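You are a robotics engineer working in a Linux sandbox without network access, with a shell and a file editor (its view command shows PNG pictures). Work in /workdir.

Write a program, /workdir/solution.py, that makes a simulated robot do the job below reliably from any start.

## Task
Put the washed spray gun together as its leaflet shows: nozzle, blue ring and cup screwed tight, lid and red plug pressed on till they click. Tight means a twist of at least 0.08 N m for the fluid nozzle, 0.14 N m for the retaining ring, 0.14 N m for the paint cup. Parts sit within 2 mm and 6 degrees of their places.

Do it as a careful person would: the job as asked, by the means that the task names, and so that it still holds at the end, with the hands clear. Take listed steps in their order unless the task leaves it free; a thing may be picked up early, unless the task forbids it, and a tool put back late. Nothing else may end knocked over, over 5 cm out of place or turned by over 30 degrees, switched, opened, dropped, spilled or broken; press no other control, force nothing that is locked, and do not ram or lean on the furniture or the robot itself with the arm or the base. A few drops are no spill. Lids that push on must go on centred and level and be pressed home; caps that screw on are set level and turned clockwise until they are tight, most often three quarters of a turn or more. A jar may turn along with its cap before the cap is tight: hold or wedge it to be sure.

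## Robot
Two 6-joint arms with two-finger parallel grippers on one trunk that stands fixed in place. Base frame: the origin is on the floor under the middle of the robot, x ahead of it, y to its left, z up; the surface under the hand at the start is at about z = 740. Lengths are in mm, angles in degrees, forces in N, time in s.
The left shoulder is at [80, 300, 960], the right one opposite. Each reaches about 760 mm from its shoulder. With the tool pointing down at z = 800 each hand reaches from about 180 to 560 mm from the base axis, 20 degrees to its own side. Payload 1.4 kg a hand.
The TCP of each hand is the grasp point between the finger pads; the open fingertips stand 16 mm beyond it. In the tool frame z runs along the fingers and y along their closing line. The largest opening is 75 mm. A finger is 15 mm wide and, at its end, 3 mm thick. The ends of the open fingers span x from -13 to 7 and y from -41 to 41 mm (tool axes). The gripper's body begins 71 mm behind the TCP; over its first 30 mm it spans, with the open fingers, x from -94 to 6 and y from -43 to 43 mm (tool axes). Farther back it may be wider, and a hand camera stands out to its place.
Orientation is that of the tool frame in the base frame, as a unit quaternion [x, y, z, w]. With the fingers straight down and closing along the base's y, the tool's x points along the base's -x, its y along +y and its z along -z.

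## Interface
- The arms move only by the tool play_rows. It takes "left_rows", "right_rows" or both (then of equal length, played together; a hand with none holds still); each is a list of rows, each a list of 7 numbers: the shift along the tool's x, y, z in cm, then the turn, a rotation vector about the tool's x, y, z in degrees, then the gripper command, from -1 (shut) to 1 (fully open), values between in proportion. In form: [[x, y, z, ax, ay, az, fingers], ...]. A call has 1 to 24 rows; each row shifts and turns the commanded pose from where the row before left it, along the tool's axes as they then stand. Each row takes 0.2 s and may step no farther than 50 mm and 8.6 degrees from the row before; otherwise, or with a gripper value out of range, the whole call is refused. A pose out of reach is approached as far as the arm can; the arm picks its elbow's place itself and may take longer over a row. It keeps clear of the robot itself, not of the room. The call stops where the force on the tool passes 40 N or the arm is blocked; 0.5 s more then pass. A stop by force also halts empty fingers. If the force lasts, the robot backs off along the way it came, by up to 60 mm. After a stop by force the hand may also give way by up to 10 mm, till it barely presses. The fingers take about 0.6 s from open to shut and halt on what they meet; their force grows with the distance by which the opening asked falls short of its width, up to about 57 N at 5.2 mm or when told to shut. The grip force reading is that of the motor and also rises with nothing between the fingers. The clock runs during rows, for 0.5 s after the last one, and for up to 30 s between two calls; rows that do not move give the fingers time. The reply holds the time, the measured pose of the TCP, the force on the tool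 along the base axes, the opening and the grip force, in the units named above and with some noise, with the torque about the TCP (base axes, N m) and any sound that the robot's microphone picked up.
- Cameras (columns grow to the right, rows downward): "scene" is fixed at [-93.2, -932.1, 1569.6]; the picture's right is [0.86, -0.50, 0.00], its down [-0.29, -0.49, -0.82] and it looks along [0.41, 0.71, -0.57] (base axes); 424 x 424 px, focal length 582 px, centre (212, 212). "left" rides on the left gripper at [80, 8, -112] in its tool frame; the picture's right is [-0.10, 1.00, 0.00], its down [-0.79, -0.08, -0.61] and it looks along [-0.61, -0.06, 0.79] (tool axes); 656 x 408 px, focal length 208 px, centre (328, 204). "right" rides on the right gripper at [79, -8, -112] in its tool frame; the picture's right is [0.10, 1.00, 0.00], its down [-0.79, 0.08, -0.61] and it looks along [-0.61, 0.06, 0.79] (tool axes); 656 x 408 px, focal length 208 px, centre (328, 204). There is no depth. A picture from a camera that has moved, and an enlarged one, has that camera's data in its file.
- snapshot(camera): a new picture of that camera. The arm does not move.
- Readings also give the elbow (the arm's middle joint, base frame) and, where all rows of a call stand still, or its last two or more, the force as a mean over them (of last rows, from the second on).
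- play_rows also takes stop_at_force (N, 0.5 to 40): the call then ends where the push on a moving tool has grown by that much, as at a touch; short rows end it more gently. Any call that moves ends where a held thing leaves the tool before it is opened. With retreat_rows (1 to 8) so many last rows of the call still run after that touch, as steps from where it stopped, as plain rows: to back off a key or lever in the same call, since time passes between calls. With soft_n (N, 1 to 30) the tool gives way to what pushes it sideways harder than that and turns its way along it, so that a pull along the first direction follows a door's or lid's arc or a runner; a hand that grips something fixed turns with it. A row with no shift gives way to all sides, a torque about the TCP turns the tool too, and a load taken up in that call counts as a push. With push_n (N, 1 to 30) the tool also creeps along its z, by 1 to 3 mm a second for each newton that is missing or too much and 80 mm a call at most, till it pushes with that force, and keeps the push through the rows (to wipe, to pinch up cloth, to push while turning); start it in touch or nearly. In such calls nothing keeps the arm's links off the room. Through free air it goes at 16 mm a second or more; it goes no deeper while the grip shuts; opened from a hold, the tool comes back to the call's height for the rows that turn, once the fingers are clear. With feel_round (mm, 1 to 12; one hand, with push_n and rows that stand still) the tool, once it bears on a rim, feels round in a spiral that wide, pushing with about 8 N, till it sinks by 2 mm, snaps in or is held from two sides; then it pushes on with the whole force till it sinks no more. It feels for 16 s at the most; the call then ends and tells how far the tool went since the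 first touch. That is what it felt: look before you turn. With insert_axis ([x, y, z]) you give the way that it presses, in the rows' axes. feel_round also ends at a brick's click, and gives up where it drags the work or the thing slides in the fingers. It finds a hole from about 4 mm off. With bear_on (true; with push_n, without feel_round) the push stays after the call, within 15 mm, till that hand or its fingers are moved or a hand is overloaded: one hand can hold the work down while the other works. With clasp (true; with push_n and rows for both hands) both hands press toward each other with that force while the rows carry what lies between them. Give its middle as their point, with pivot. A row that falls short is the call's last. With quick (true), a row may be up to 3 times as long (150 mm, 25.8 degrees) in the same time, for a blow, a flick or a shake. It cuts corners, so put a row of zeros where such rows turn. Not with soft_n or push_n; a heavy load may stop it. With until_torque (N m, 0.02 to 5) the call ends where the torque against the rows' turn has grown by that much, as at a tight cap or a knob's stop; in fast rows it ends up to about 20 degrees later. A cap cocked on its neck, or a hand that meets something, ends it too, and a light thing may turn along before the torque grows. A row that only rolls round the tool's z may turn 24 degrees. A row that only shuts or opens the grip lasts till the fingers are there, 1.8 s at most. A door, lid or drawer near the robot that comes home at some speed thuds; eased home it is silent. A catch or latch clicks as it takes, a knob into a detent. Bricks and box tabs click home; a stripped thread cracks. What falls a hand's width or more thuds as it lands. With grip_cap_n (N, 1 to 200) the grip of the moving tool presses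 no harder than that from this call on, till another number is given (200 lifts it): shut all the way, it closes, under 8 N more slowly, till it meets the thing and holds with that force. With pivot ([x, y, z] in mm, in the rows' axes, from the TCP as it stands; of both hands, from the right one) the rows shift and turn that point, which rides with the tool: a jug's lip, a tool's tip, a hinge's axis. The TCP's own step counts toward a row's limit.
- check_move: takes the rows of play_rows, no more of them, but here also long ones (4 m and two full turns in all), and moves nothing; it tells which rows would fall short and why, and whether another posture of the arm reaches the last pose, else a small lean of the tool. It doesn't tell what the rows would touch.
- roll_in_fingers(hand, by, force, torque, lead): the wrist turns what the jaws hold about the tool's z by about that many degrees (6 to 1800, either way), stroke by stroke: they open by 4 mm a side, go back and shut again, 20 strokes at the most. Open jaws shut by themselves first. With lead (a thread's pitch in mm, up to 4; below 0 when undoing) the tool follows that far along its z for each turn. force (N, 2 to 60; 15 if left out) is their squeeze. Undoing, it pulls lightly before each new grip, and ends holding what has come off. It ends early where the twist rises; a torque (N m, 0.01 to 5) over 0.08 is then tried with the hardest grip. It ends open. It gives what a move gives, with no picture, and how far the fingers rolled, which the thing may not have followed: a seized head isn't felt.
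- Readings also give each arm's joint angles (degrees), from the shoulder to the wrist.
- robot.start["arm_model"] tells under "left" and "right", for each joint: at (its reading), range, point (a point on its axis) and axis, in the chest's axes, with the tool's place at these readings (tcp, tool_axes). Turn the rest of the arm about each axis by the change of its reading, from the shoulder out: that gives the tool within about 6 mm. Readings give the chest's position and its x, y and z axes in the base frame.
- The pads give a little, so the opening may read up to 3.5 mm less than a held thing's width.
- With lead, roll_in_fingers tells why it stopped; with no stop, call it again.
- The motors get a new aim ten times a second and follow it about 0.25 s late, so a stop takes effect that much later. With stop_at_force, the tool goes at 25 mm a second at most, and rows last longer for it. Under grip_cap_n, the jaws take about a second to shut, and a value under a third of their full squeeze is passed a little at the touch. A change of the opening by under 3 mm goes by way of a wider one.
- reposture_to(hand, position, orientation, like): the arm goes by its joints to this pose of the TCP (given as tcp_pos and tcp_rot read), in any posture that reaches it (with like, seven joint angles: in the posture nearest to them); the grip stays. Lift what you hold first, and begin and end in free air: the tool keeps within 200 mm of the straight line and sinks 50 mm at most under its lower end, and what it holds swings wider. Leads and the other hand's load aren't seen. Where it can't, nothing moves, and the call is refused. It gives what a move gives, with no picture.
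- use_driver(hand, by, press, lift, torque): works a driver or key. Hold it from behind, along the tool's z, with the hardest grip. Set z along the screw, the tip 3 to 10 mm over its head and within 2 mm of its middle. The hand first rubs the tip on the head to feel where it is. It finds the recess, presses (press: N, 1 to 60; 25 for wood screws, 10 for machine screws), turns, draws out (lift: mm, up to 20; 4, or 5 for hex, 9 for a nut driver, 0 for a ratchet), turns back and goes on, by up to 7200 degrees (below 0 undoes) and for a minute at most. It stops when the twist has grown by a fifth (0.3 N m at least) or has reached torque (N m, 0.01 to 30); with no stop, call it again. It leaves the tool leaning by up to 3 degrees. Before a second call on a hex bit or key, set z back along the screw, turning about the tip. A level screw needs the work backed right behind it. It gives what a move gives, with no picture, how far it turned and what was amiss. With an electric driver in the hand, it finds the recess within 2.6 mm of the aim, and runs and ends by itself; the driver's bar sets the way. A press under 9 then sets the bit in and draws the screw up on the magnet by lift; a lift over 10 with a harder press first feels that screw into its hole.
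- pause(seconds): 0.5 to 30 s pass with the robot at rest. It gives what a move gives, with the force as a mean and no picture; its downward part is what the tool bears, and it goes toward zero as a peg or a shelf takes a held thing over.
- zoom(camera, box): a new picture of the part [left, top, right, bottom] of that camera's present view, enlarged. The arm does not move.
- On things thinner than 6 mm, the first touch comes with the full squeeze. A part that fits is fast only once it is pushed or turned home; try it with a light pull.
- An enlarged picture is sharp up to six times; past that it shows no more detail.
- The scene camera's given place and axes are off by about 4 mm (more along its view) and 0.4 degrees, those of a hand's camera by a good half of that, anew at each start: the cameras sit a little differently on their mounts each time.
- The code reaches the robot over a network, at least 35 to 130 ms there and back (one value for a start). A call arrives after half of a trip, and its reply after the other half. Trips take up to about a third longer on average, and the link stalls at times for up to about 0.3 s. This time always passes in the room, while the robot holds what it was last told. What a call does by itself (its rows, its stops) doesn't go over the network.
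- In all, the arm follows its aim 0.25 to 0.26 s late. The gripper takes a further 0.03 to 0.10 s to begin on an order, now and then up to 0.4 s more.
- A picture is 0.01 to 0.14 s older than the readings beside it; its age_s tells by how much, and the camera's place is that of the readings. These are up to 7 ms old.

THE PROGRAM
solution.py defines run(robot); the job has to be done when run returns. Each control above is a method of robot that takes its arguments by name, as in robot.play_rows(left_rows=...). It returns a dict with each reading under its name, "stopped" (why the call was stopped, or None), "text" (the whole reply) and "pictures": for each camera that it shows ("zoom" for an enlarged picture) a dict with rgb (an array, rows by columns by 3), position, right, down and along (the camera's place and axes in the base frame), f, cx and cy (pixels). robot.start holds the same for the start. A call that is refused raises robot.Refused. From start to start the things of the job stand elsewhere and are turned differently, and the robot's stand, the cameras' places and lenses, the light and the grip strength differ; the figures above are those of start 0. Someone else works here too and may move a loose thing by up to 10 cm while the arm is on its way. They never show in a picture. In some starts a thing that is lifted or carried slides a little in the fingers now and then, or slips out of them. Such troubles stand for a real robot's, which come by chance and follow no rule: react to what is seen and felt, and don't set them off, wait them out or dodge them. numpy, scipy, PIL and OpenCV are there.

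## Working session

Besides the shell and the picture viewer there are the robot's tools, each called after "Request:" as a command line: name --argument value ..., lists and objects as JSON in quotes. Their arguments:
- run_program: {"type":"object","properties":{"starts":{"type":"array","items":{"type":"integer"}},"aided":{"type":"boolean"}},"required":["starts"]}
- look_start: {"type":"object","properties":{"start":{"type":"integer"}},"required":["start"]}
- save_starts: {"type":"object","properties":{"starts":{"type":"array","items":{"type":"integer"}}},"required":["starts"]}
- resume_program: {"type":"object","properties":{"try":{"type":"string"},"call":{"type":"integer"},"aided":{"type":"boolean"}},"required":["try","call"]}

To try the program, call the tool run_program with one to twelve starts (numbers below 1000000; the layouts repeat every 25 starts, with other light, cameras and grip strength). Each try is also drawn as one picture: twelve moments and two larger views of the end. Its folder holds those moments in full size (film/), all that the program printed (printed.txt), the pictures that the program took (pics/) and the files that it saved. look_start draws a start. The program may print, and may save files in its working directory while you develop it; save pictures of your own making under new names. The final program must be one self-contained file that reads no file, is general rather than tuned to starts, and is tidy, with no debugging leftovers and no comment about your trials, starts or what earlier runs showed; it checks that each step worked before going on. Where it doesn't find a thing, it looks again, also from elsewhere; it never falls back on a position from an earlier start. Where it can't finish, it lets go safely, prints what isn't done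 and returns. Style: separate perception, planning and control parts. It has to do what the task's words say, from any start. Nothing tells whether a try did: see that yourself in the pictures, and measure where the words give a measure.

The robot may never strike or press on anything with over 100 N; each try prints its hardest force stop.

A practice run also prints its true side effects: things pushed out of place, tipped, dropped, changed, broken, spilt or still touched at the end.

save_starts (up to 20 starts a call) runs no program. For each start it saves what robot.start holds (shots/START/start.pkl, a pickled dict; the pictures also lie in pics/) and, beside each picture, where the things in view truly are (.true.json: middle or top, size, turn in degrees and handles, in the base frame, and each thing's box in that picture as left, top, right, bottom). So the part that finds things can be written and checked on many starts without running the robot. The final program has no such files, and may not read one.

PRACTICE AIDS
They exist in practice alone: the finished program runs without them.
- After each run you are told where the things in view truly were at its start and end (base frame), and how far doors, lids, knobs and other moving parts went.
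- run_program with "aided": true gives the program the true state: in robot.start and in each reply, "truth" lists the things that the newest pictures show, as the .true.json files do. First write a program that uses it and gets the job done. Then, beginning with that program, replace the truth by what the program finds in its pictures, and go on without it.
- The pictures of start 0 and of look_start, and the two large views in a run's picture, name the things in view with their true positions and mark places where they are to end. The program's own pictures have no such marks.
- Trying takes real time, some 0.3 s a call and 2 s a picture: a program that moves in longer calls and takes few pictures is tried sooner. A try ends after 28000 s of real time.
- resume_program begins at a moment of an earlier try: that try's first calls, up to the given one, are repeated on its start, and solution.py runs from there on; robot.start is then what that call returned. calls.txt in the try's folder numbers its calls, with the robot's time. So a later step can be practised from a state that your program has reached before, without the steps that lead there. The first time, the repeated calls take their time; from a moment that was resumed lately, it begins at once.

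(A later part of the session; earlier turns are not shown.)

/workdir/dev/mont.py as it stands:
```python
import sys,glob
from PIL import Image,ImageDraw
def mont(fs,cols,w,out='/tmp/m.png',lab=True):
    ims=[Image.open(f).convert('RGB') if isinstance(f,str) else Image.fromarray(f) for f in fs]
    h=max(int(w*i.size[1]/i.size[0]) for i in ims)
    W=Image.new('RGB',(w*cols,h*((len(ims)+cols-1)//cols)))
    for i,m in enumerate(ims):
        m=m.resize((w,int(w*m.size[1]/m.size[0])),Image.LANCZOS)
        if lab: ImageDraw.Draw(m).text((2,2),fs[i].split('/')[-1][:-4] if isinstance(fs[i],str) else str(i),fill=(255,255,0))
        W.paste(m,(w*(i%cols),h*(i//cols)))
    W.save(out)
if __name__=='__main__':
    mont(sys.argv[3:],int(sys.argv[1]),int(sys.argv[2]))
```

```bash
cd /workdir && cat src/n_scout.py src/p_job.py
```

```text
# =====================================================================================
# Control: looking round
# =====================================================================================

SWEEP = (       # poses of the left hand, mirrored for the right: x, y, z, heading, lean, roll
    (330, 300, 960, -10, 45, 0), (370, 150, 1030, -25, 55, 50), (290, 130, 940, -5, 50, -50), (330, 140, 960, -5, 0, 0),
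    (400, 60, 990, -10, 20, 0), (340, 80, 1040, -45, 45, 0), (490, 170, 970, -5, 15, 0), (540, 260, 1010, 0, 55, 25),
    (480, 340, 1000, -30, 40, -40), (450, 400, 1020, -35, 60, -20), (380, 270, 950, -50, 20, 20), (280, 250, 1060, 15, 40, -30))


class Scout:
    """Moves the cameras about to find things, and keeps the bench up to date."""

    def __init__(self, mover, bench):
        self.mover, self.bench = mover, bench
        self.anchors = {}       # for a hand and a place on the gun: the joint angles and the trim at its last good look

    def sweep(self, shift):
        """Pictures of the bench from all round."""
        views = []
        for arm in self.mover.arms:
            side = SIDE[arm.hand]
            arm.set_opening(arm.FULL_OPENING)
            for x, y, z, heading, lean, roll in SWEEP:
                planner = self.mover.planner(arm)
                q = planner.angles(Pose((np.array([x, y, z]) + shift) * [1, side, 1], tool_axes(side * heading, lean, side * roll)))
                path = planner.path(q) if q is not None and planner.clearance(q) > 10 else None
                if path and not arm.go_joints(path, rest=2):
                    views.append(arm.picture())
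            self.mover.rest(arm)
        return views

    def calibrate(self, views):
        """Learns from the views where the hands truly are, how the table lies and what stands tall on it."""
        bench, models = self.bench, {arm.hand: arm.model for arm in self.mover.arms}
        sightings = match_tracks(views)
        if len(sightings) < 500:
            raise Trouble("the pictures show too little to go by")
        points = firm_points(views, sightings, *calibrate(models, views, sightings))
        bench.palettes = {hand: Palette([view for view in views if view.hand == hand], bench.table) for hand in HANDS}
        stand, bench.table = levelling(fit_table(views, bench.palettes, bench.table), np.array([450.0, 0.0]))
        for model in models.values():
            model.stand = stand
        for view in views:
            view.tool, view.camera = stand @ view.tool, stand @ view.camera
        bench.boards = find_boards(stand.out(points), bench.table)

    def survey(self, attempt):
        """Finds the gun, if it is not yet known, and all that stands on the table; at each attempt from other places."""
        bench, views = self.bench, self.sweep(min(attempt, 1) * 25 * level_way(140 * attempt))
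        if not bench.palettes:
            self.calibrate(views)
        if not bench.places:
            self.find_gun(Volume(views, bench.palettes, bench.table, [HEAD_BLOB.colour, INLET_BLOB.colour], Grid(3), 190))
        self.find_parts(Volume(views, bench.palettes, bench.table, [*COLOURS, "table"], Grid(3), 111))

    def find_gun(self, volume):
        shapes, (aside, higher) = {"head": HEAD, "inlet": INLET}, INLET_FROM_HEAD
        for _, *guesses in volume.gun_candidates():
            self.bench.places = {name: Body(shape, upright(guess)) for (name, shape), guess in zip(shapes.items(), guesses)}
            middle = np.mean(guesses, 0) - 15 * UP
            if all(self.aim_camera(arm, middle, (-10, 0, 10), (25, 35)) for arm in self.mover.arms):
                fits = {name: spot_place([arm.picture_of(body.middle, 42) for arm in self.mover.arms], body.shape, body.pose.p)
                        for name, body in self.bench.places.items()}
                apart = fits["inlet"].body.pose.p - fits["head"].body.pose.p
                if min(fit.support for fit in fits.values()) > FAIR_SUPPORT and np.hypot(np.hypot(*apart[:2]) - aside, apart[2] - higher) < 4:
                    self.bench.places = {name: fit.body for name, fit in fits.items()}
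                    return
        self.bench.places = {}
        raise Trouble("the gun is not to be seen")

    def find_parts(self, volume):
        bench = self.bench
        fixed = volume.covered(gun_obstacles(bench.gun), 8) | volume.covered(bench.boards, 12, range(10, 300, 20)) | (volume.seen[1] < 0.5)
        guesses = volume.guesses([part for name, part in PARTS.items() if name not in bench.fitted], fixed)
        guessed = {name: Body(PARTS[name].shape, upright(places[0])) for name, places in guesses.items()}
        bench.loose, bench.unknown = dict(guessed), []
        for name in sorted(guesses, key=lambda name: -guesses[name][0][1]):
            del bench.loose[name]
            body = next(filter(None, (self.find_part(PARTS[name], guess) for guess in guesses[name])), None)
            if body is None:
                bench.unknown.append(guessed[name])
                continue
            bench.loose[name] = body
            if in_holder(PARTS[name], body, bench.table):
                bench.holders[name] = disc([*body.pose.p[:2], bench.table], 15, PARTS[name].holder[1])
        bench.unknown = [a for a in bench.unknown if all(np.hypot(*(a.middle - b.middle)[:2]) > a.shape.radius + 25 for b in bench.bodies())]
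        standing = [body_obstacle(body) for name, body in bench.loose.items() if not in_holder(PARTS[name], body, bench.table)]
        bench.clutter = volume.clutter(fixed | volume.covered(standing, 8, (4, 14, 24)), bench.holders.values())

    def find_part(self, part, guess):
        """The part as it rests near a guessed place, or None; looked at closely, from two sides if need be."""
        bench, span = self.bench, 10 + part.shape.radius / 2
        trials = [Body(part.shape, upright([*guess[:2], bench.table + foot])) for foot in part.feet]
        views, fair = [], []
        while len(views) < 2 and (view := self.view_of(Body(part.shape, upright(guess)), span + 4, *views)):
            views.append(view)
            fits = [self.spot(view, part, trial, span) for trial in trials]
            fit = max(filter(None, fits), key=lambda fit: fit.support + 0.05 * (fit is fits[0]), default=None)
            if fit and fit.support > GOOD_SUPPORT:
                return fit.body
            fair += [fit] * bool(fit)
        fallen = views and spot_fallen(views, bench.palettes, part, trials[-1].pose.p, span, bench.bodies(part.name))
        fits = [fallen] * bool(fallen) + fair * (len(fair) == len(views))
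        return max(fits, key=lambda fit: fit.support + 0.03 * (fit is not fallen)).body if fits else None

    def find_again(self, name):
        """Looks for a loose part about where it was. Returns whether it is there."""
        body = self.find_part(PARTS[name], self.bench.loose[name].middle - PARTS[name].shape.middle)
        if body:
            self.bench.loose[name] = body
        return body is not None

    def spot(self, view, part, guess, span):
        return spot_part(view, self.bench.palettes[view.hand], part, guess, span, self.bench.table, self.bench.bodies(part.name))

    def is_in_place(self, name):
        """Whether a loose part still rests where it did; looked at from two sides if need be."""
        body, views = self.bench.loose[name], []
        while len(views) < 2 and (view := self.view_of(body, 6, *views)):
            if self.spot(view, PARTS[name], body, 6):
                return True
            views.append(view)
        return False

    def all_in_place(self, point):
        return all(self.is_in_place(name) for name, body in self.bench.loose.items() if np.linalg.norm(body.pose.p - point) < 200)

    def aim_camera(self, arm, point, asides, elevations, dislike=lambda eye: 0.0):
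        """Sets a camera on a point, from about the side of its shoulder. Returns whether that could be done."""
        planner = self.mover.planner(arm)
        q = planner.viewpoint(point, planner.facing(point) + np.array(asides), elevations, (240, 280, 330, 390), dislike)
        path = None if q is None else planner.path(q)
        if path is not None and np.abs(q - arm.q).max() > 3:
            arm.go_joints(path)
        return path is not None and np.abs(q - arm.q).max() < 10

    def view_of(self, body, span, unlike=None):
        """An enlarged view of a body on the table, from another side than the view `unlike`; or None."""
        radius = body.shape.reach + span
        ball = body.middle + radius * np.vstack([np.eye(3), -np.eye(3)])
        for arm in self.mover.nearest_first(body.middle):
            sight, wide = Planner(arm, self.bench.obstacles()), arm.wide_view()

            def dislike(eye):
                line = body.middle - eye
                if unlike and angle_between(line, body.middle - unlike.camera.p) < 25:
                    return np.inf
                return 2 * sight.blockage(eye, body) + max(angle_between(line, -UP) - 50, 0) / 40
            line = body.middle - wide.camera.p
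            if np.linalg.norm(line) > 360 or angle_between(line, -UP) < 25 or dislike(wide.camera.p) > 0.3 or not in_sight(wide, ball).all():
                self.mover.rest(self.mover.other(arm))
                if not self.aim_camera(arm, body.middle, (0, -20, 20, -40, 40), (45, 58, 33), dislike):
                    continue
            return arm.picture_of(body.middle, radius)
        return None

    def face_gun(self, arm, point):
        """Sees to it that a hand's camera has a point of the gun well in view."""
        wide = arm.wide_view()
        line = point - wide.camera.p
        if np.linalg.norm(line) > 300 or angle_between(line, -UP) < 45 or not in_sight(wide, point + 15 * np.vstack([np.eye(3), -np.eye(3)])).all():
            self.mover.rest(self.mover.other(arm))
            if not self.aim_camera(arm, point, (-10, 0, 10), (25, 35)):
                raise Trouble("the hand finds no place to look from")

    def post_watcher(self, arm, point, apart=60):
        """Sets the other hand's camera where it sees the point from the side of this one's."""
        watcher, facing = self.mover.other(arm), bearing(point - arm.wide_view().camera.p)

        def dislike(eye):
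            return ((abs(wrap(bearing(point - eye) - facing)) - apart) / 30) ** 2
        if watcher.opening > 10:
            watcher.set_opening(4)
        if not self.aim_camera(watcher, point, range(-50, 51, 10), (20, 30), dislike):
            raise Trouble("the other hand finds no place to look from")

    def views_at_gun(self, arm, part, body):
        """Views from both hands of a body at the part's place, set right by that place; and what may hide the body."""
        place = self.bench.stack(part.place, part.name)
        beside = [self.bench.stack(name) for name in self.bench.places if name != part.place]
        heights = [b.pose.p[2] + z for b in (place, body) for z in (b.shape.bottom, b.shape.top)]
        middle = np.array([*place.pose.p[:2], (min(heights) + max(heights)) / 2])
        views = []
        for looker in (arm, self.mover.other(arm)):
            view, other = looker.picture_of(middle, np.ptp(heights) / 2 + 14), self.mover.other(looker)
            view.foreign = (other.tool, other.opening)
            self.set_right(looker, view, part.place, place, beside + [body.shifted(1.5 * UP)])
            views.append(view)
        return views, beside + [place]

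    def set_right(self, arm, view, name, place, others):
        """Trims an arm, and its view, by a place on the gun; the less the arm has moved since it last saw that, the less it can be off."""
        last_q, trim = self.anchors.get((arm.hand, name), (None, np.zeros(3)))
        view.camera, view.tool = (pose.shifted(trim - arm.model.trim) for pose in (view.camera, view.tool))
        moved = np.inf if last_q is None else np.abs(arm.q - last_q).max()
        shift = anchor(view, place, min(2 + moved / 12, 6), others) if moved > 0.2 else None
        if shift is not None:
            trim = trim + shift
            self.anchors[arm.hand, name] = arm.q, trim
        arm.model.trim = trim

    def find_held(self, arm, part):
        """Finds how the held part stands at the gun, and so how it lies in the fingers."""
        for apart in (None, 40, 80):
            if apart:
                self.post_watcher(arm, arm.held.pose.p, apart)
            views, others = self.views_at_gun(arm, part, arm.held)
            spins = arm.held.spins(10) if apart else arm.held.turns(UP, (-6, 6) if part.shape.period else ())
            fit = relate(views, arm.held.turns(arm.tool.R[:, 1], (0, -8, 8, -16, 16, -24, 24)) + spins, (10, 10, 12), others)
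            if fit.support > FAIR_SUPPORT:
                arm.held = fit.body
                return
        raise Trouble(f"the {part.name} is not to be seen in the fingers")

    def find_fitted(self, arm, part, apart=60, surely=False):
        """The part as it stands free on the gun, or None. surely: it takes more to be believed."""
        body = self.bench.fitted[part.name]
        self.post_watcher(arm, body.middle, apart)
        views, others = self.views_at_gun(arm, part, body)
        fit = relate(views, body.spins(), (3, 3, part.entry - part.seat + 2), others)
        return fit.body if fit.support > (GOOD_SUPPORT if surely else FAIR_SUPPORT) else None


# =====================================================================================
# The job
# =====================================================================================

class Job:
    ATTEMPTS = 8

    def __init__(self, robot):
        self.bench = Bench(table=740.0)
        self.mover = Mover(robot, self.bench)
        self.scout = Scout(self.mover, self.bench)
        self.mishaps = (Trouble, robot.Refused, ValueError)
        self.done = []

    def fitter(self, name):
        return Fitter(self.mover, self.scout, self.bench, PARTS[name])

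    def carry_out(self):
        for attempt in range(4):
            if not self.bench.places:
                self.try_to("look over the bench", self.scout.survey, attempt)
        for name in list(PARTS)[len(self.done):]:
            if not (self.bench.places and self.keep_trying(self.fitter(name))):
                break
            self.done.append(name)
        if len(self.done) == len(PARTS):
            self.try_to("line up the air cap", self.line_up_cap, 3.5)
        else:
            print("Not fitted:", ", ".join(name for name in PARTS if name not in self.done))
        self.try_to("take the hands away", self.clear_hands)

    def try_to(self, what, step, *arguments):
        """Returns whether the step worked, and says why if not."""
        try:
            step(*arguments)
            return True
        except self.mishaps as mishap:
            print(f"Could not {what}: {mishap}")
            return False

    def keep_trying(self, fitter):
        """Returns whether the part could be fitted; if not, the hand is empty."""
        name = fitter.part.name
        for attempt in range(self.ATTEMPTS):
            if attempt:
                self.try_to("get clear", self.recover, fitter, attempt)
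            if self.try_to(f"fit the {name}", self.mount, fitter, attempt):
                return True
        if fitter.holds and not (fitter.origin and self.try_to(f"put the {name} back", fitter.lay_down, fitter.origin)):
            self.try_to(f"let go of the {name}", fitter.withdraw)
        return False

    def mount(self, fitter, attempt):
        """Takes the part from wherever it is to its seat."""
        name = fitter.part.name
        if not fitter.holds and name not in self.bench.fitted:
            self.fetch(fitter, attempt)
        if fitter.holds:
            fitter.put_on()
        try:
            if name == "ring":
                self.line_up_cap(2.0)
            if not (fitter.fasten() and fitter.is_seated()):
                fitter.take_off()
                raise Trouble("it did not get to its seat")
            if name in ("air cap", "ring"):
                self.line_up_cap(2.0)
        except Missing as missing:
            if missing.name == name:
                del self.bench.fitted[name]
            raise

    def fetch(self, fitter, attempt):
        """Gets the part into a hand. One that no hand can take to the gun as it rests is laid elsewhere first."""
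        bench, name = self.bench, fitter.part.name
        if name not in bench.loose or not self.scout.all_in_place(bench.loose[name].pose.p):
            self.scout.survey(attempt)
        if name not in bench.loose:
            fitter.at_gun = True
            raise Trouble("it is not to be seen")
        way = fitter.way_to_gun(bench.loose[name])
        if way is None and (move := fitter.way_to_move(bench.loose[name])):
            fitter.pick(*move[:2])
            fitter.lay_down(move[2])
            way = self.scout.find_again(name) and fitter.way_to_gun(bench.loose[name])
        if not way:
            raise Trouble("no hand can take it")
        fitter.pick(*way)

    def line_up_cap(self, within):
        """Turns the air cap till its horns are in line with the gun."""
        fitter = self.fitter("air cap")
        fitter.part = replace(fitter.part, pinch=14)
        for _ in range(5):
            self.scout.face_gun(fitter.arm, fitter.seat)
            if not fitter.is_seated():
                raise Trouble("the air cap is not seated")
            angle = self.bench.out_of_line(self.bench.fitted["air cap"])
            if abs(angle) < within:
                return
            fitter.strokes(angle)
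            within += 0.4
        raise Trouble("the air cap does not stay in line")

    def clear_hands(self):
        for arm in self.mover.arms:
            if self.mover.planner(arm).clearance(arm.q) < 10 or arm.grip == -1:
                arm.set_opening(arm.opening + 10)
                arm.lift(40)
        for arm in self.mover.arms:
            self.mover.rest(arm)

    def recover(self, fitter, attempt):
        """After some trouble: gets the hands into free air, and forgets what may no longer be so."""
        arm, part = fitter.arm, fitter.part
        if fitter.holds:
            if self.mover.planner(arm).clearance(arm.q) < 10:
                arm.lift(25, 20)
            self.mover.rest(self.mover.other(arm))
            if fitter.grasp.span and (attempt % 2 or not fitter.origin):
                return
            fitter.lay_down(fitter.origin)      # for a fresh grip
        self.bench.loose.pop(part.name, None)
        if fitter.at_gun:                       # it may have fallen onto its place
            fitter.note_fitted(part.rest, 0.0)
            self.clear_hands()
            self.scout.face_gun(arm, fitter.seat)
            if not self.scout.find_fitted(arm, part, surely=True):
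                del self.bench.fitted[part.name]
        else:
            self.clear_hands()


def run(robot):
    Job(robot).carry_out()
```

```bash
cd /workdir && cat src/o_fitter.py
```

```text
# =====================================================================================
# Control: fitting a part
# =====================================================================================

class Fitter:
    """One hand's work on one part, from the table to its seat on the gun."""
    HARD_GRIP = 45.0
    THREAD_TURNS = 3.0

    def __init__(self, mover, scout, bench, part):
        self.mover, self.scout, self.bench, self.part = mover, scout, bench, part
        self.arm, self.grasp = mover.nearest_first(self.seat)[0], None
        self.tried = []         # the tool's pose in each grasp so far
        self.origin = None      # the tool's pose where it took the part from the table
        self.at_gun = False     # whether the hand has brought the part over its place
        self.turned = 0.0       # how far the part has been screwed on

    @property
    def holds(self):
        return self.arm.load is not None

    @property
    def seat(self):
        return self.bench.over_place(self.part, self.part.seat)

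    @property
    def hover(self):
        """A height at which the part is well clear of the gun."""
        return self.bench.stack(self.part.place, self.part.name).shape.top + 22

    def planner(self, arm):
        return Planner(arm, self.bench.obstacles(self.part.name), self.tried)

    # ---- taking

    def way_to_gun(self, body):
        """A hand and its grasp, with which the part can be taken from there to the gun; or None."""
        bench, part = self.bench, PARTS[self.part.name]
        self.part = part = replace(part, pinch=max(part.pinch, bench.table + 1 - body.lowest))
        yaw = bearing(bench.gun.R[:, 0]) if part.lined_up else None
        for arm, gap in itertools.product(self.mover.nearest_first(body.middle), (FINGER_GAP, 3.5)):
            if grasp := self.planner(arm).fitting_grasp(part, body, self.seat, self.hover - part.seat, yaw, gap):
                return arm, grasp
        return None

    def way_to_move(self, body):
        """A hand, its grasp, and its pose at a place from which the part can be taken to the gun; or None."""
        for gap, arm in itertools.product((FINGER_GAP, 3.5, 2.0), self.mover.nearest_first(body.middle)):
            planner, spots = self.planner(arm), free_spots(self.bench, self.part.name, arm.chain.shoulder)
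            for grasp in planner.moving_grasps(self.part, body, gap)[:3]:
                for place, pose in itertools.islice(planner.new_places(grasp, spots), 7):
                    if self.way_to_gun(place):
                        return arm, grasp, pose
        return None

    def reach_down(self, goal, lift):
        """Brings the open fingers from free air round the part."""
        self.arm.go_line(goal.shifted(lift))
        self.arm.feel_way(goal.shifted(unit(lift) * 3))
        if np.linalg.norm(self.arm.settle(goal, across=0.8)) > 3:
            raise Trouble(f"the fingers do not get round the {self.part.name}")

    def spot(self, span):
        """The loose part as the hand sees it now; as it was last seen, if it is hidden from there."""
        body = self.bench.loose[self.part.name]
        if in_sight(self.arm.wide_view(), load_points(body), self.bench.bodies(self.part.name)).mean() < 0.5:
            return body
        fit = self.scout.spot(self.arm.picture_of(body.middle, body.shape.reach + span + 4), self.part, body, span)
        if fit is None:
            raise Trouble(f"the {self.part.name} is not where it was")
        self.bench.loose[self.part.name] = fit.body
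        return fit.body

    def pick(self, arm, grasp):
        self.arm, self.grasp = arm, grasp
        self.tried.append(grasp.pose)
        self.mover.rest(self.mover.other(arm))
        arm.set_opening(grasp.opening)
        self.mover.travel(arm, grasp.pose.shifted(grasp.lift))
        self.reach_down(grasp.on(self.spot(8)), grasp.lift)
        body = self.spot(2)
        arm.settle(grasp.on(body), across=0.8)
        arm.take(replace(self.part, width=grasp.width), body)
        del self.bench.loose[self.part.name]
        self.origin = arm.tool
        arm.feel_way(arm.raised(16))
        arm.go_line(self.origin.shifted(grasp.lift + UP * 16), 60)

    def lay_down(self, pose):
        """Leaves the held part on the table, with the tool in about this pose."""
        arm, lift = self.arm, self.grasp.lift[2]
        arm.model.trim, self.at_gun = np.zeros(3), False
        self.mover.travel(arm, pose.shifted(UP * lift))
        arm.go_line(pose.shifted(UP * 20), 40)
        arm.settle(pose.shifted(UP * 20), across=1.0, height=2.0)
        arm.touch_down(pose.shifted(-4 * UP))
        self.bench.loose[self.part.name] = straightened(arm.held)
        arm.set_opening(self.grasp.opening)
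        arm.lift(lift)

    def grip_fitted(self):
        """Takes hold of the part where it stands on the gun."""
        _, low, high = self.reach_fitted()
        body = self.bench.fitted[self.part.name]
        self.arm.take(self.part, body)
        self.grasp = Grasp(body, self.arm.tool, self.part.width, self.part.width + 2 * FINGER_GAP, 50 * UP, (low + high) / 2, (low, high))
        self.origin = None

    def take_off(self):
        """Takes the part from the gun again."""
        if self.turned:
            self.strokes(self.turned + 60)
        self.grip_fitted()
        if self.part.fit == "press":
            self.arm.squeeze(self.HARD_GRIP)
        self.arm.go_line(self.arm.raised(self.hover - 16 - self.height), 15, free=False, stop_at_force=25)
        if self.height < self.part.rest + 5:
            self.withdraw()
            raise Trouble(f"the {self.part.name} does not come off")
        del self.bench.fitted[self.part.name]
        self.turned, self.at_gun = 0.0, True

    # ---- setting on

    def holding(self, height):
        """The tool's pose in which the held part stands upright at this height over its place."""
        tool, held = self.arm.tool, self.arm.held
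        level = swing(held.axis, UP)
        tool = tool.turned(level, held.pose.p)
        heading = self.grasp.put
        if self.part.lined_up:
            wanted = tool_heading(tool) + self.bench.out_of_line(held.turned(level))
            heading = np.clip(heading + wrap(wanted - heading, 180), *self.grasp.span)
        tool = tool.turned(UP * wrap(heading - tool_heading(tool)), held.pose.p)
        return tool.shifted(self.bench.over_place(self.part, height) - held.pose.p)

    @property
    def height(self):
        return self.bench.bearings(self.part, self.arm.held)[1] + self.arm.give

    def bring(self):
        self.mover.travel(self.arm, self.holding(self.hover))
        self.scout.post_watcher(self.arm, self.bench.over_place(self.part, self.hover - 22))
        self.scout.find_held(self.arm, self.part)
        self.at_gun = True
        self.arm.settle(self.holding(self.hover - 16), self.arm.load.pose.p, across=1.0, height=2.0)

    def line_up(self, height):
        """Holds the part over its place till the cameras agree that it is."""
        for _ in range(3):
            self.arm.settle(self.holding(height), self.arm.load.pose.p)
            self.scout.find_held(self.arm, self.part)
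            aside, _, tilt = self.bench.bearings(self.part, self.arm.held)
            if aside < 1.3 and tilt < 2:
                return

    def lower(self):
        """Lowers the part to where it rests, feeling round where it meets a rim."""
        part = self.part
        for _ in range(3):
            self.arm.touch_down(self.holding(part.rest - 2.5 * (part.pinch > 0)))
            jam = self.height
            if jam < part.rest + min(3.2, 0.55 * (part.entry - part.rest)):
                return
            self.arm.feel_in(8 if part.fit == "press" else 5)
            if self.height > jam - 1.5:
                return

    def set_on(self):
        """Gets the held part down to where it rests on the gun."""
        arm, part = self.arm, self.part
        for _ in range(3):
            self.line_up(part.entry + 3)
            self.lower()
            self.scout.find_held(arm, part)
            _, reached, tilt = self.bench.bearings(part, arm.held)
            if reached < part.rest + 2.2 and tilt < 5:
                return
            arm.go_line(arm.raised(self.hover - 16 - reached), 20, free=False, stop_at_force=20)
            self.scout.find_held(arm, part)
        raise Trouble(f"the {part.name} does not go on")

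    def press_home(self):
        """Presses till the part clicks, and eases off without ever pulling."""
        arm, top = self.arm, self.arm.tool
        arm.squeeze(self.HARD_GRIP)
        depth = max(arm.force[2], 0) / 2
        while not arm.clicked and arm.force[2] < 28 and depth < 25:
            depth += 2
            arm.follow([top.shifted(-UP * depth)], free=False, rest=2)
        while arm.force[2] > 13 and depth > 0:
            depth -= 1.5
            arm.follow([top.shifted(-UP * depth)], free=False)

    def withdraw(self):
        """Opens the fingers and lifts them off the gun."""
        arm = self.arm
        arm.set_opening(self.part.width + 2 * FINGER_GAP)
        stack = self.bench.stack(self.part.place)
        arm.lift(stack.pose.p[2] + stack.shape.top + 20 - arm.tool.out(FINGER_CORNER)[2])

    def note_fitted(self, height, yaw):
        """Notes the part as standing upright on the gun."""
        place = self.bench.over_place(self.part, np.clip(height, self.part.seat, self.part.rest))
        self.bench.fitted[self.part.name] = Body(self.part.shape, upright(place, yaw))
        self.at_gun = False

    def let_go(self, height):
        """Leaves the held part on the gun, where it should now stand at this height."""
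        self.note_fitted(height, self.arm.held.yaw)
        self.withdraw()

    def put_on(self):
        """Gets the held part onto the gun, and lets go of it."""
        part = self.part
        self.bring()
        self.arm.clicked = False
        self.set_on()
        if part.fit == "press":
            self.press_home()
        else:
            self.arm.ease_off()
        if part.fit == "screw":
            self.start_thread()
        self.let_go(part.rest if part.fit == "screw" else part.seat)

    def fasten(self):
        """Screws the part tight, or presses it again if it has not clicked. Returns whether it is fast."""
        if self.part.fit == "screw":
            return self.strokes(-5 * 360)
        if self.part.fit == "press" and not self.arm.clicked:
            self.grip_fitted()
            self.press_home()
            self.let_go(self.part.seat)
        return self.part.fit == "set" or self.arm.clicked

    # ---- turning

    def start_thread(self):
        """The first stroke, in the grip that brought the part."""
        self.mover.rest(self.mover.other(self.arm))
        start = self.holding(self.part.rest - 1.5)
        self.arm.go_round(start, self.arm.held.pose.p, self.grasp.span[0] - tool_heading(start), free=False, until_torque=self.part.torque)
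        self.turned = max(tool_heading(start) - tool_heading(self.arm.tool), 0.0)
        self.arm.ease_off()

    def reach_fitted(self):
        """Brings the open fingers of the hand that can best turn the fitted part round it.

        Returns the lean of that hand, and the lowest and highest heading that it can have.
        """
        bench, part = self.bench, self.part
        lift = UP * (bench.stack(part.place).shape.top + 20 - part.seat - part.pinch)
        for arm in self.mover.nearest_first(self.seat):
            if turning := self.planner(arm).best_turning(part, self.seat, lift[2]):
                break
        else:
            raise Trouble(f"there is no room to turn the {part.name}")
        self.arm, (lean, low, high) = arm, turning
        self.mover.rest(self.mover.other(arm))
        arm.set_opening(part.width + 2 * FINGER_GAP)
        self.mover.travel(arm, grasp_pose(part, self.seat, (low + high) / 2, lean).shifted(lift))
        bench.fitted[part.name] = body = self.look()
        if bench.bearings(part, body)[1] < part.rest + 2:
            self.note_fitted(bench.bearings(part, body)[1], body.yaw)
        self.mover.rest(self.mover.other(arm))
        foot, middle = bench.fitted[part.name].pose.p, (low + high) / 2
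        self.reach_down(grasp_pose(part, foot, middle + part.by_flats * wrap(body.yaw - middle, 60), lean), lift + self.seat - foot)
        return turning

    def strokes(self, angle):
        """Turns the part where it stands on the gun by this angle (clockwise if negative), stroke by stroke.

        Ends early where a screwed part resists in two strokes running, and returns whether it did.
        """
        lean, low, high = self.reach_fitted()
        arm, part = self.arm, self.part
        way, end, resisted = np.sign(angle), tool_heading(arm.tool), 0
        while angle * way > 0.5 and resisted < 2:
            body = self.bench.fitted[part.name]
            stroke = min(angle * way, high - low)
            start = (low + high) / 2 - way * stroke / 2
            start += part.by_flats * way * ((way * (body.yaw - start) + 5) % 60 - 5)
            pose = grasp_pose(part, body.pose.p, start, lean)
            arm.go_round(grasp_pose(part, body.pose.p, end, lean), body.pose.p, start - end, step=8)
            arm.settle(pose, across=1.0, height=1.2)
            asked = np.clip(start + way * stroke, low, high) - start
            turned, resists = self.stroke(pose, body, asked, gently=resisted > 0)
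            resisted = (resisted + 1 if abs(turned) < 30 else 1) if resists else 0
            angle, end = angle - (way * max(way * turned, 20) if part.fit == "screw" else angle), start + turned
        self.withdraw()
        self.mover.travel(arm, arm.tool.turned(UP * ((low + high) / 2 - tool_heading(arm.tool)), self.seat))
        return resisted == 2

    def stroke(self, pose, body, angle, gently):
        """Grips the part in this pose, turns it and lets go. Returns how far the hand turned, and whether the part resisted."""
        arm, part = self.arm, self.part
        screwed, height = part.fit == "screw", self.bench.bearings(part, body)[1]
        lead = screwed * (part.rest - part.seat) / self.THREAD_TURNS / 360
        arm.grip_part(part, self.HARD_GRIP if screwed else part.squeeze)
        before = tool_heading(arm.tool)
        stopped = arm.go_round(pose, body.pose.p, angle, -lead * angle, step=3 if gently else 6, free=False,
                               until_torque=(part.torque or 0.3) * (2 if angle > 0 else 1))
        turned = wrap(tool_heading(arm.tool) - before)
        self.turned = max(self.turned - screwed * turned, 0.0)
        arm.set_opening(part.width + 2 * FINGER_GAP)
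        self.note_fitted(height + lead * turned, tool_heading(arm.tool) if part.by_flats else body.yaw + turned)
        return turned, "torque" in (stopped or "")

    # ---- checking

    def look(self, good=lambda body: True):
        """The part as it stands on the gun; seen from another side too, if it seems amiss."""
        seen = None
        for apart in (60, 40, 80):
            seen = self.scout.find_fitted(self.arm, self.part, apart) or seen
            if seen and good(seen):
                break
        if seen is None:
            raise Missing(self.part.name)
        return seen

    def sits(self, body):
        part = self.part
        aside, height, tilt = self.bench.bearings(part, body)
        proud = 0.9 * (part.rest - part.seat) if part.fit == "press" else 1.7
        return aside < 2.6 and -1.7 < height - part.seat < proud and tilt < 4.5

    def is_seated(self):
        part, body = self.part, self.look(self.sits)
        self.bench.fitted[part.name] = body
        if self.sits(body):
            loosely = part.fit == "set" and self.bench.bearings(part, body)[0] > 0.8
            self.bench.fitted[part.name] = Body(part.shape, upright([*(body.pose.p if loosely else self.seat)[:2], self.seat[2]], body.yaw))
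        return self.sits(body)
```

```bash
cd /workdir && cat dev/off.py dev/x.py dev/rec.py build.sh && ls runs | tail -20 && ls runs/042_start15 | grep -v shot
```

```text
import sys;sys.path.insert(0,'/workdir/dev')
from lib import *
import lib,gzip
_src=open('/workdir/dev/rec.py').read()
exec(_src[_src.index('def SHAPES'):_src.index('def mark(')].replace('globals()[o[1]]','vars(lib)[o[1]]'))
def markjob(run,n=None):
    fs=sorted(glob.glob(rundir(run)+'/mark_*.pkl'),key=lambda f:int(f.split('_')[-1][:-4]))
    d=pickle.load(gzip.open(fs[1] if n is None else rundir(run)+f'/mark_{n}.pkl','rb'))
    class R: start=d['start'];Refused=Exception
    J=Job(R);vars(J.bench).update(unplain(d['bench']));J.scout.anchors=d['anchors'];J.done=d['job']['done']
    for a,v in zip(J.mover.arms,d['arms']):
        v=unplain(v);a.model.params=v.pop('params');a.model.stand=v.pop('stand');a.model.trim=v.pop('trim');vars(a).update(v)
    return J
def getviews(run,keep):
    D,V=loadrun(run,False);out=[]
    for v,d in zip(V,D['views']):
        if keep(v):
            v.rgb=np.array(Image.open(v.file).convert('RGB'));v.foreign=d['foreign'] and (Pose(*d['foreign'][:2]),d['foreign'][2]);out.append(v)
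    return out
RESUME=None

import pickle,glob,traceback,time,functools
from PIL import Image
np.set_printoptions(precision=2,suppress=True,linewidth=250)
LOG=[];VIEWS=[];BASE=[0];SHOTS=[];DEPTH=[0];CUR={};LF=[None]
def log(*a):
    if LF[0] is None: LF[0]=open('log.txt','w')
    print('%4d'%(BASE[0]+len(LOG))+' '*DEPTH[0],*a,file=LF[0],flush=True)
class Rec:
    def __init__(s,robot,start=None): s.r=robot; s.start=start or robot.start; s.Refused=robot.Refused; s.truth=robot.start.get('truth')
    def __getattr__(s,n):
        f=getattr(s.r,n)
        def g(**k):
            o=f(**k)
            LOG.append((n,k,{a:b for a,b in o.items() if a!='pictures'}))
            if 'truth' in o: s.truth=o['truth']
            if 'left the tool' in o.get('text',''): log('EVENT slip',[tr(n) for n in PARTS if n not in CUR['J'].done][:1])
            for l in o.get('text','').split('\n'):
                if l and not l.startswith(('t:','left_','right_','chest','picture','zoom','taken')) and 'allow a turn' not in l and 'first touch' not in l and 'cx and cy' not in l and 'taken' not in l: log('   >>',l[:160].replace('; the commanded pose is now the measured one',''))
            return o
        return g
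_pic=Arm.picture
def _picture(s,box=None):
    v=_pic(s,box); v.call=BASE[0]+len(LOG); VIEWS.append(v)
    for o in VIEWS[:-45]: o.rgb=None
    return v
Arm.picture=_picture
def SHAPES(): return {**{n:p.shape for n,p in PARTS.items()},'head':HEAD,'inlet':INLET}
def sname(sh): return next((n for n,s in SHAPES().items() if s is sh),None)
def plain(o):
    if isinstance(o,Shape): return ('S',sname(o),o.profile)
    if type(o).__name__ in ('Pose','Body','Obstacle','Grasp','Palette','Bench','Stack'): return ('O',type(o).__name__,{k:plain(v) for k,v in vars(o).items()})
    if isinstance(o,dict): return {k:plain(v) for k,v in o.items()}
    if isinstance(o,list): return [plain(v) for v in o]
    return o
def unplain(o):
    if isinstance(o,tuple) and o and isinstance(o[0],str):
        if o[0]=='S': return SHAPES()[o[1]] if o[1] else Shape(o[2],rims=())
        if o[0]=='O': c=globals()[o[1]];x=c.__new__(c);vars(x).update(unplain(o[2]));return x
    if isinstance(o,dict): return {k:unplain(v) for k,v in o.items()}
    if isinstance(o,list): return [unplain(v) for v in o]
    return o
def mark(J,tag):
    n=BASE[0]+len(LOG);log('== mark',tag,'call',n,'t',LOG and LOG[-1][2].get('t'),'cpu',round(time.process_time()))
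    st={k:v for k,v in J.mover.arms[0].robot.start.items()}
    st['pictures']={k:{**v,'rgb':np.zeros_like(v['rgb'])} for k,v in st['pictures'].items()}
    import gzip
    pickle.dump(dict(n=n,start=st,anchors=J.scout.anchors,bench=plain(vars(J.bench)),job={k:plain(v) for k,v in vars(J).items() if k not in('bench','mover','scout','mishaps')},arms=[plain({**{k:v for k,v in vars(a).items() if k not in('robot','model','chain')},'params':a.model.params,'stand':a.model.stand,'trim':a.model.trim}) for a in J.mover.arms]),gzip.open(f'mark_{n}.pkl','wb'))
def restore(robot,run,n):
    import gzip
    d=pickle.load(gzip.open(f'/workdir/runs/{run}/mark_{n}.pkl','rb'));BASE[0]=d['n']
    J=Job(Rec(robot,d['start']));vars(J.bench).update(unplain(d['bench']));vars(J).update(unplain(d['job']));J.scout.anchors=d['anchors']
    for a,v in zip(J.mover.arms,d['arms']):
        v=unplain(v);a.model.params=v.pop('params');a.model.stand=v.pop('stand');a.model.trim=v.pop('trim');vars(a).update(v)
    return J
def show(views,bodies,text=''):
    for v in views:
        im=v.rgb.copy()
        for b,col in zip(bodies,[(255,0,255),(0,255,255)]+[(255,255,0)]*9):
            _,px,_=seen_outline(v,b,1.2,[o for o in bodies if o is not b])
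            for p in px: cv2.circle(im,tuple(np.round(p*16).astype(int).tolist()),12,col,-1,cv2.LINE_AA,4)
        im=np.ascontiguousarray(im[::-1,::-1]);cv2.putText(im,f'{v.call} {text}',(4,22),0,.7,(255,255,0),2)
        Image.fromarray(im).save(f'shot{v.call:04d}.jpg',quality=88)
def dump():
    vs=[dict(f=v.f,centre=v.centre,hand=v.hand,q=v.q,slack=v.slack,opening=v.opening,tool=(v.tool.p,v.tool.R),camera=(v.camera.p,v.camera.R),call=v.call,foreign=v.foreign and (v.foreign[0].p,v.foreign[0].R,v.foreign[1])) for v in VIEWS]
    pickle.dump(dict(log=LOG,views=vs,cases=CASES),open('log.pkl','wb'))
CASES=[]
TN={'gasket':'head gasket','baffle':'air baffle','nozzle':'fluid nozzle','air cap':'air cap','ring':'retaining ring','filter':'stick filter','cup':'paint cup','strainer':'paint strainer','lid':'cup lid','plug':'vent plug'}
def tr(name):
    t=[t for t in CUR['J'].mover.arms[0].robot.truth or [] if TN.get(name)==t['name']]
    return 'TRUE %d %d %d y%d t%d'%(*t[0]['centre'][:2],t[0]['foot_top_z'][0],t[0]['yaw'],t[0]['tilt']) if t else ''
def short(o):
    if isinstance(o,Fit): return f'Fit({short(o.body)} s{o.support:.2f} n{o.count})'
    if isinstance(o,Body): return f'{sname(o.shape)}{o.pose.p} y{o.yaw:.1f} t{angle_between(o.axis,UP):.1f}'
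    if isinstance(o,Part): return o.name
    if isinstance(o,Arm): return o.hand
    if isinstance(o,Grasp): return f'Grasp({short(o.body)} take {tool_heading(o.pose):.0f} lean {np.degrees(np.arctan2(o.pose.R[:,2]@level_way(tool_heading(o.pose)),-o.pose.R[2,2])):.0f} open {o.opening} lift {o.lift} put {o.put:.0f} span {np.array(o.span).round()})'
    if isinstance(o,Pose): return f'P{o.p}'
    if isinstance(o,(float,np.floating)): return f'{o:.2f}'
    if isinstance(o,(list,tuple)): return '['+' '.join(short(x) for x in o[:4])+']'
    if isinstance(o,(int,str,bool,np.bool_,np.ndarray,np.integer)) or o is None: return str(o)
    return '_'
def trace(owner,name,after=None,enter=False):
    g=globals();f=g[name] if owner is None else getattr(owner,name,None)
    if f is None: return
    @functools.wraps(f)
    def w(*a,**k):
        if enter: log(name,*[short(x) for x in a[owner is not None:]]);DEPTH[0]+=1
        try: r=f(*a,**k)
        except Trouble as e: log('!!',name,e);raise
        finally: DEPTH[0]-=enter
        if after:
            t=after(r,*a,**k)
            if t is not None: log(name+':',t)
        return r
    if owner is None: g[name]=w
    else: setattr(owner,name,w)
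def rel(part,body):
    b=CUR['J'].bench;return f'{body.pose.p-b.over_place(part,0)} tilt {body.axis[:2]/RAD}'+(f' line {b.out_of_line(body):.1f}' if part.lined_up else '')
def st(F):
    a=F.arm;return (rel(F.part,a.held) if a.load else '')+f' F{a.force} T{a.torque[2]} op{a.opening} '+tr(F.part.name)
def _spot(r,view,palette,part,guess,span,*a):
    show([view],[r.body if r else guess],part.name+(' %.2f'%r.support if r else ' NONE'))
    return f'{part.name} {view.hand} guess {guess.pose.p} -> '+(f'{r.body.pose.p-guess.pose.p} y{r.body.yaw:.0f} s{r.support:.2f} n{r.count} c{CUR.get("c",0):.2f} ' if r else f'NONE ({short(CUR.get("fit"))} c{CUR.get("c",0):.2f}) ')+tr(part.name)
trace(None,'spot_part',_spot)
trace(None,'colour_match',lambda r,*a:CUR.update(c=r))
trace(None,'refine',lambda r,*a,**k:CUR.update(fit=r))
trace(None,'spot_place',lambda r,views,*a:(show(views,[r.body]),short(r))[1])
trace(None,'anchor',lambda r,view,place,span,*a:f'{view.hand} {r} span {span:.1f} s{CUR["fit"].support:.2f} n{CUR["fit"].count}')
def _relate(r,views,trials,spans,others):
    n=sname(r.body.shape);show(views,[r.body,others[-1]],n+' %.2f'%r.support)
    CASES.append(dict(calls=[v.call for v in views],trials=plain(trials),spans=spans,others=plain(others),out=plain(r.body),truth=tr(n)))
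    return f'{n} {rel(PARTS[n],r.body)} moved {r.body.pose.p-trials[0].pose.p} s{r.support:.2f} n{r.count} {tr(n)}'
trace(None,'relate',_relate)
for n in ('survey','find_gun','find_parts','all_in_place'): trace(Scout,n,enter=True)
trace(Scout,'calibrate',lambda r,s,v:f'{len(v)} views table {s.bench.table:.1f} boards {len(s.bench.boards)}')
trace(Scout,'find_parts',lambda r,s,v:'clutter '+' '.join(str(np.r_[o.pose.p[:2],2*np.array(o.half)].astype(int)) for o in s.bench.clutter))
trace(Scout,'aim_camera',lambda r,s,arm,point,*a:f'{arm.hand} {r} heading {bearing(point-arm.wide_view().camera.p):.0f} dist {np.linalg.norm(point-arm.wide_view().camera.p):.0f}')
for n in ('way_to_gun','way_to_move'): trace(Fitter,n,lambda r,F,*a:short(r))
trace(None,'spot_fallen',lambda r,views,pal,part,place,*a:(show(views,[r.body] if r else [],part.name+' fallen'),f'{part.name} {place} {short(r)} '+(f'h{bearing(r.body.axis):.0f} ' if r else '')+tr(part.name))[1])
trace(Arm,'feel_in',lambda r,a,*x:f'F{a.force}')
for n in ('take_off','lay_down','grip_fitted','pick','bring','set_on','line_up','lower','press_home','start_thread','let_go','strokes','is_seated'): trace(Fitter,n,lambda r,F,*a,**k:short(r)+' '+st(F),enter=n not in('lower','let_go'))
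trace(Fitter,'stroke',lambda r,F,pose,body,angle,gently:f'asked {angle:.0f} turned {r[0]:.0f} {r[1]} end F{LOG[-2][2][F.arm.hand+"_force"]} T{LOG[-2][2][F.arm.hand+"_wrist_torque"][2]} op{LOG[-2][2][F.arm.hand+"_opening"]} '+tr(F.part.name)+(' cap '+tr('air cap') if F.part.name=='ring' else ''))
trace(Arm,'take',lambda r,a,part,body:f'op{a.opening} F{a.force}')
trace(Arm,'settle',lambda r,a,*x,**k:None if np.linalg.norm(r)<1.7 else f'miss {r} F{a.force}')
trace(Job,'recover',enter=True)
trace(Planner,'best_turning',lambda r,*a:short(r))
_mount=Job.mount
def mount(J,F,*a):
    name=F.part.name
    if not F.holds and name not in J.bench.fitted: mark(J,name)
    log('MOUNT',name,*a);DEPTH[0]=1
    try: return _mount(J,F,*a)
    except Trouble as e: log('!! TROUBLE',name,e);raise
    except Exception: log('!! Error',traceback.format_exc());raise
    finally: DEPTH[0]=0
Job.mount=mount
_init=Job.__init__
def _jinit(J,robot): _init(J,robot);CUR['J']=J
Job.__init__=_jinit
_run=run
def run(robot):
    try:
        if RESUME: restore(robot,*RESUME).carry_out()
        else: _run(Rec(robot))
    except Exception: t=traceback.format_exc();log(t);print(t[-90:])
    log('END cpu',round(time.process_time()),CUR['J'].done);print('done',len(CUR['J'].done));dump()
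cd /workdir
if [ "$1" = final ]; then cat src/*.py > solution.py; else cat src/*.py dev/rec.py ${1:-dev/x.py} > solution.py; fi
python3 -c "import ast;ast.parse(open('/workdir/solution.py').read())"
040_start51
040_start52
040_start55
040_start56
040_start57
040_start58
040_start59
040_start60
040_start61
041_start75
041_start76
041_start77
041_start80
042_start12
042_start13
042_start14
042_start15
042_start16
042_start17
042_start18
calls.txt
film
film.png
log.pkl
log.txt
mark_129.pkl
mark_167.pkl
mark_275.pkl
mark_330.pkl
mark_466.pkl
mark_508.pkl
mark_611.pkl
mark_645.pkl
mark_703.pkl
mark_763.pkl
mark_78.pkl
mark_823.pkl
mark_879.pkl
mark_939.pkl
pics
printed.txt
solution.py
```

```bash
cd /workdir && cat dev/lib.py dev/summ.py dev/ed.py; ls shots | head -40; ls dev
```

```text
import glob,pickle,json,os,sys,time
_ns=globals()
for _f in sorted(glob.glob('/workdir/src/*.py')): exec(compile(open(_f).read(),_f,'exec'),_ns)
from PIL import Image
np.set_printoptions(precision=2,suppress=True,linewidth=200)
sys.path.insert(0,'/workdir/dev')
from mont import mont
def lastrun(): return sorted(glob.glob('/workdir/runs/*'))[-1]
def rundir(n):
    n=str(n).split('_');return glob.glob(f'/workdir/runs/{int(n[0]):03d}_'+(f'start{n[1]}' if len(n)>1 else '*'))[0]
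def truth(s):
    T={}
    for c in ('scene','left','right'):
        d=json.load(open(f'/workdir/shots/{s}/pics/000_{c}.true.json'))
        for t in (d if isinstance(d,list) else d['things']): T[t['name']]=t
    return T
def loadrun(n,imgs=True):
    run=rundir(n);D=pickle.load(open(run+'/log.pkl','rb'));fs=[f for f in sorted(glob.glob(run+'/pics/*.png'),key=lambda f:int(os.path.basename(f).split('_')[0])) if not os.path.basename(f).startswith('000_')]
    fs=fs[len(fs)-len(D['views']):];V=[]
    for d,f in zip(D['views'],fs):
        v=View(np.array(Image.open(f).convert('RGB')) if imgs else None,d['f'],d['centre'],d['hand'],d['q'],d['slack'],d['opening'],Pose(*d['tool']),Pose(*d['camera']));v.file=f;v.call=d['call'];V.append(v)
    return D,V
def draw(v,bodies,others=(),col=(255,0,255),up=1,crop=None):
    im=cv2.resize(v.rgb,None,fx=up,fy=up,interpolation=cv2.INTER_CUBIC)
    for b in bodies:
        _,px,_=seen_outline(v,b,.7,[o for o in list(others)+list(bodies) if o is not b])
        for p in (px+.5)*up-.5: cv2.circle(im,tuple(np.round(p*16).astype(int).tolist()),16,col,-1,cv2.LINE_AA,4)
    if crop:
        c,d=v.project(bodies[0].middle);r=crop*v.f/d*up;c=c*up
        im=cv2.warpAffine(im,np.array([[1,0,r-c[0]],[0,1,r-c[1]]]),(int(2*r),int(2*r)))
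    return im
NAMES={'gasket':'head gasket','baffle':'air baffle','nozzle':'fluid nozzle','air cap':'air cap','ring':'retaining ring','filter':'stick filter','cup':'paint cup','strainer':'paint strainer','lid':'cup lid','plug':'vent plug'}
def survey(s,level=True):
    D,V=loadrun(f'24_{s}');C=pickle.load(open(f'/workdir/cache/cal{s}.pkl','rb'))
    for v,c in zip(V,C['views']): v.tool,v.camera=Pose(*c[:2]),Pose(*c[2:])
    if level:
        T=pickle.load(open(f'/workdir/cache/tab{s}.pkl','rb'));st=C['stand']=Pose(*T['stand']);C['table']=T['table'];C['X']=st.out(C['X']);C['P']={}
        for h in HANDS: C['P'][h]=p=Palette.__new__(Palette);vars(p).update(T['P'][h])
        for v in V: v.tool,v.camera=st@v.tool,st@v.camera
    return V,C
def truepos(s):
    T=truth(s);return {n:np.array([*T[m]['centre'][:2],T[m]['foot_top_z'][0]]) for n,m in NAMES.items() if m in T}
import sys,glob,re
for r in sorted(glob.glob(f'/workdir/runs/{int(sys.argv[1]):03d}_*'),key=lambda r:int(re.findall(r'\d+',r)[-1])):
    try: L=open(r+'/log.txt').read().split('\n')
    except Exception: print(r,'no log');continue
    print('==',r.split('/')[-1],[l for l in L if ' END ' in l][-1:][0][:18] if any(' END ' in l for l in L) else 'no end')
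    for l in L:
        if re.search(r'TROUBLE|EVENT|Error|>> (?!stopped in row \d+ \(\w+ hand\): the torque|heard: snap)',l): print('   ',re.sub(' +',' ',l)[:150])
def sub(f,a,b):
    f='/workdir/'+(f if '/' in f else 'src/'+f.replace('.py','')+'.py');s=open(f).read();assert s.count(a)==1,(f,a,s.count(a));open(f,'w').write(s.replace(a,b))
def span(f,a,b,new):
    f='/workdir/'+(f if '/' in f else 'src/'+f.replace('.py','')+'.py');s=open(f).read();assert s.count(a)==1,(f,a,s.count(a));i=s.index(a);j=len(s) if b is None else s.index(b,i+1);open(f,'w').write(s[:i]+new+s[j:])
0
1
10
11
2
3
4
5
6
7
8
9
base.py
bench.py
cal2.py
cal3.py
calls.py
cam.py
cases.py
dims.py
e1.py
e2.py
e3.py
e3run.py
e4run.py
e5run.py
e6run.py
e7run.py
ed.py
err.py
feas.py
fit.py
kin.py
known1.py
lib.py
mont.py
off.py
optshape.py
plot.py
prep.py
prep2.py
prof.py
rec.py
rows.py
sfm.py
shots.py
summ.py
tfall.py
track.py
world1.py
x.py
x0.py
xfeel.py
xlag.py
xtip.py
zoomcase.py
```

Request:
save_starts --starts '[12,13,14,15,16,17,18,19,20,21,22,23,24]'

```text
shots/12: start.pkl, pics/000_scene.true.json, pics/000_right.true.json, pics/000_left.true.json
shots/13: start.pkl, pics/000_scene.true.json, pics/000_right.true.json, pics/000_left.true.json
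shots/14: start.pkl, pics/000_scene.true.json, pics/000_right.true.json, pics/000_left.true.json
shots/15: start.pkl, pics/000_scene.true.json, pics/000_right.true.json, pics/000_left.true.json
shots/16: start.pkl, pics/000_scene.true.json, pics/000_right.true.json, pics/000_left.true.json
shots/17: start.pkl, pics/000_scene.true.json, pics/000_right.true.json, pics/000_left.true.json
shots/18: start.pkl, pics/000_scene.true.json, pics/000_right.true.json, pics/000_left.true.json
shots/19: start.pkl, pics/000_scene.true.json, pics/000_right.true.json, pics/000_left.true.json
shots/20: start.pkl, pics/000_scene.true.json, pics/000_right.true.json, pics/000_left.true.json
shots/21: start.pkl, pics/000_scene.true.json, pics/000_right.true.json, pics/000_left.true.json
shots/22: start.pkl, pics/000_scene.true.json, pics/000_right.true.json, pics/000_left.true.json
shots/23: start.pkl, pics/000_scene.true.json, pics/000_right.true.json, pics/000_left.true.json
shots/24: start.pkl, pics/000_scene.true.json, pics/000_right.true.json, pics/000_left.true.json
```

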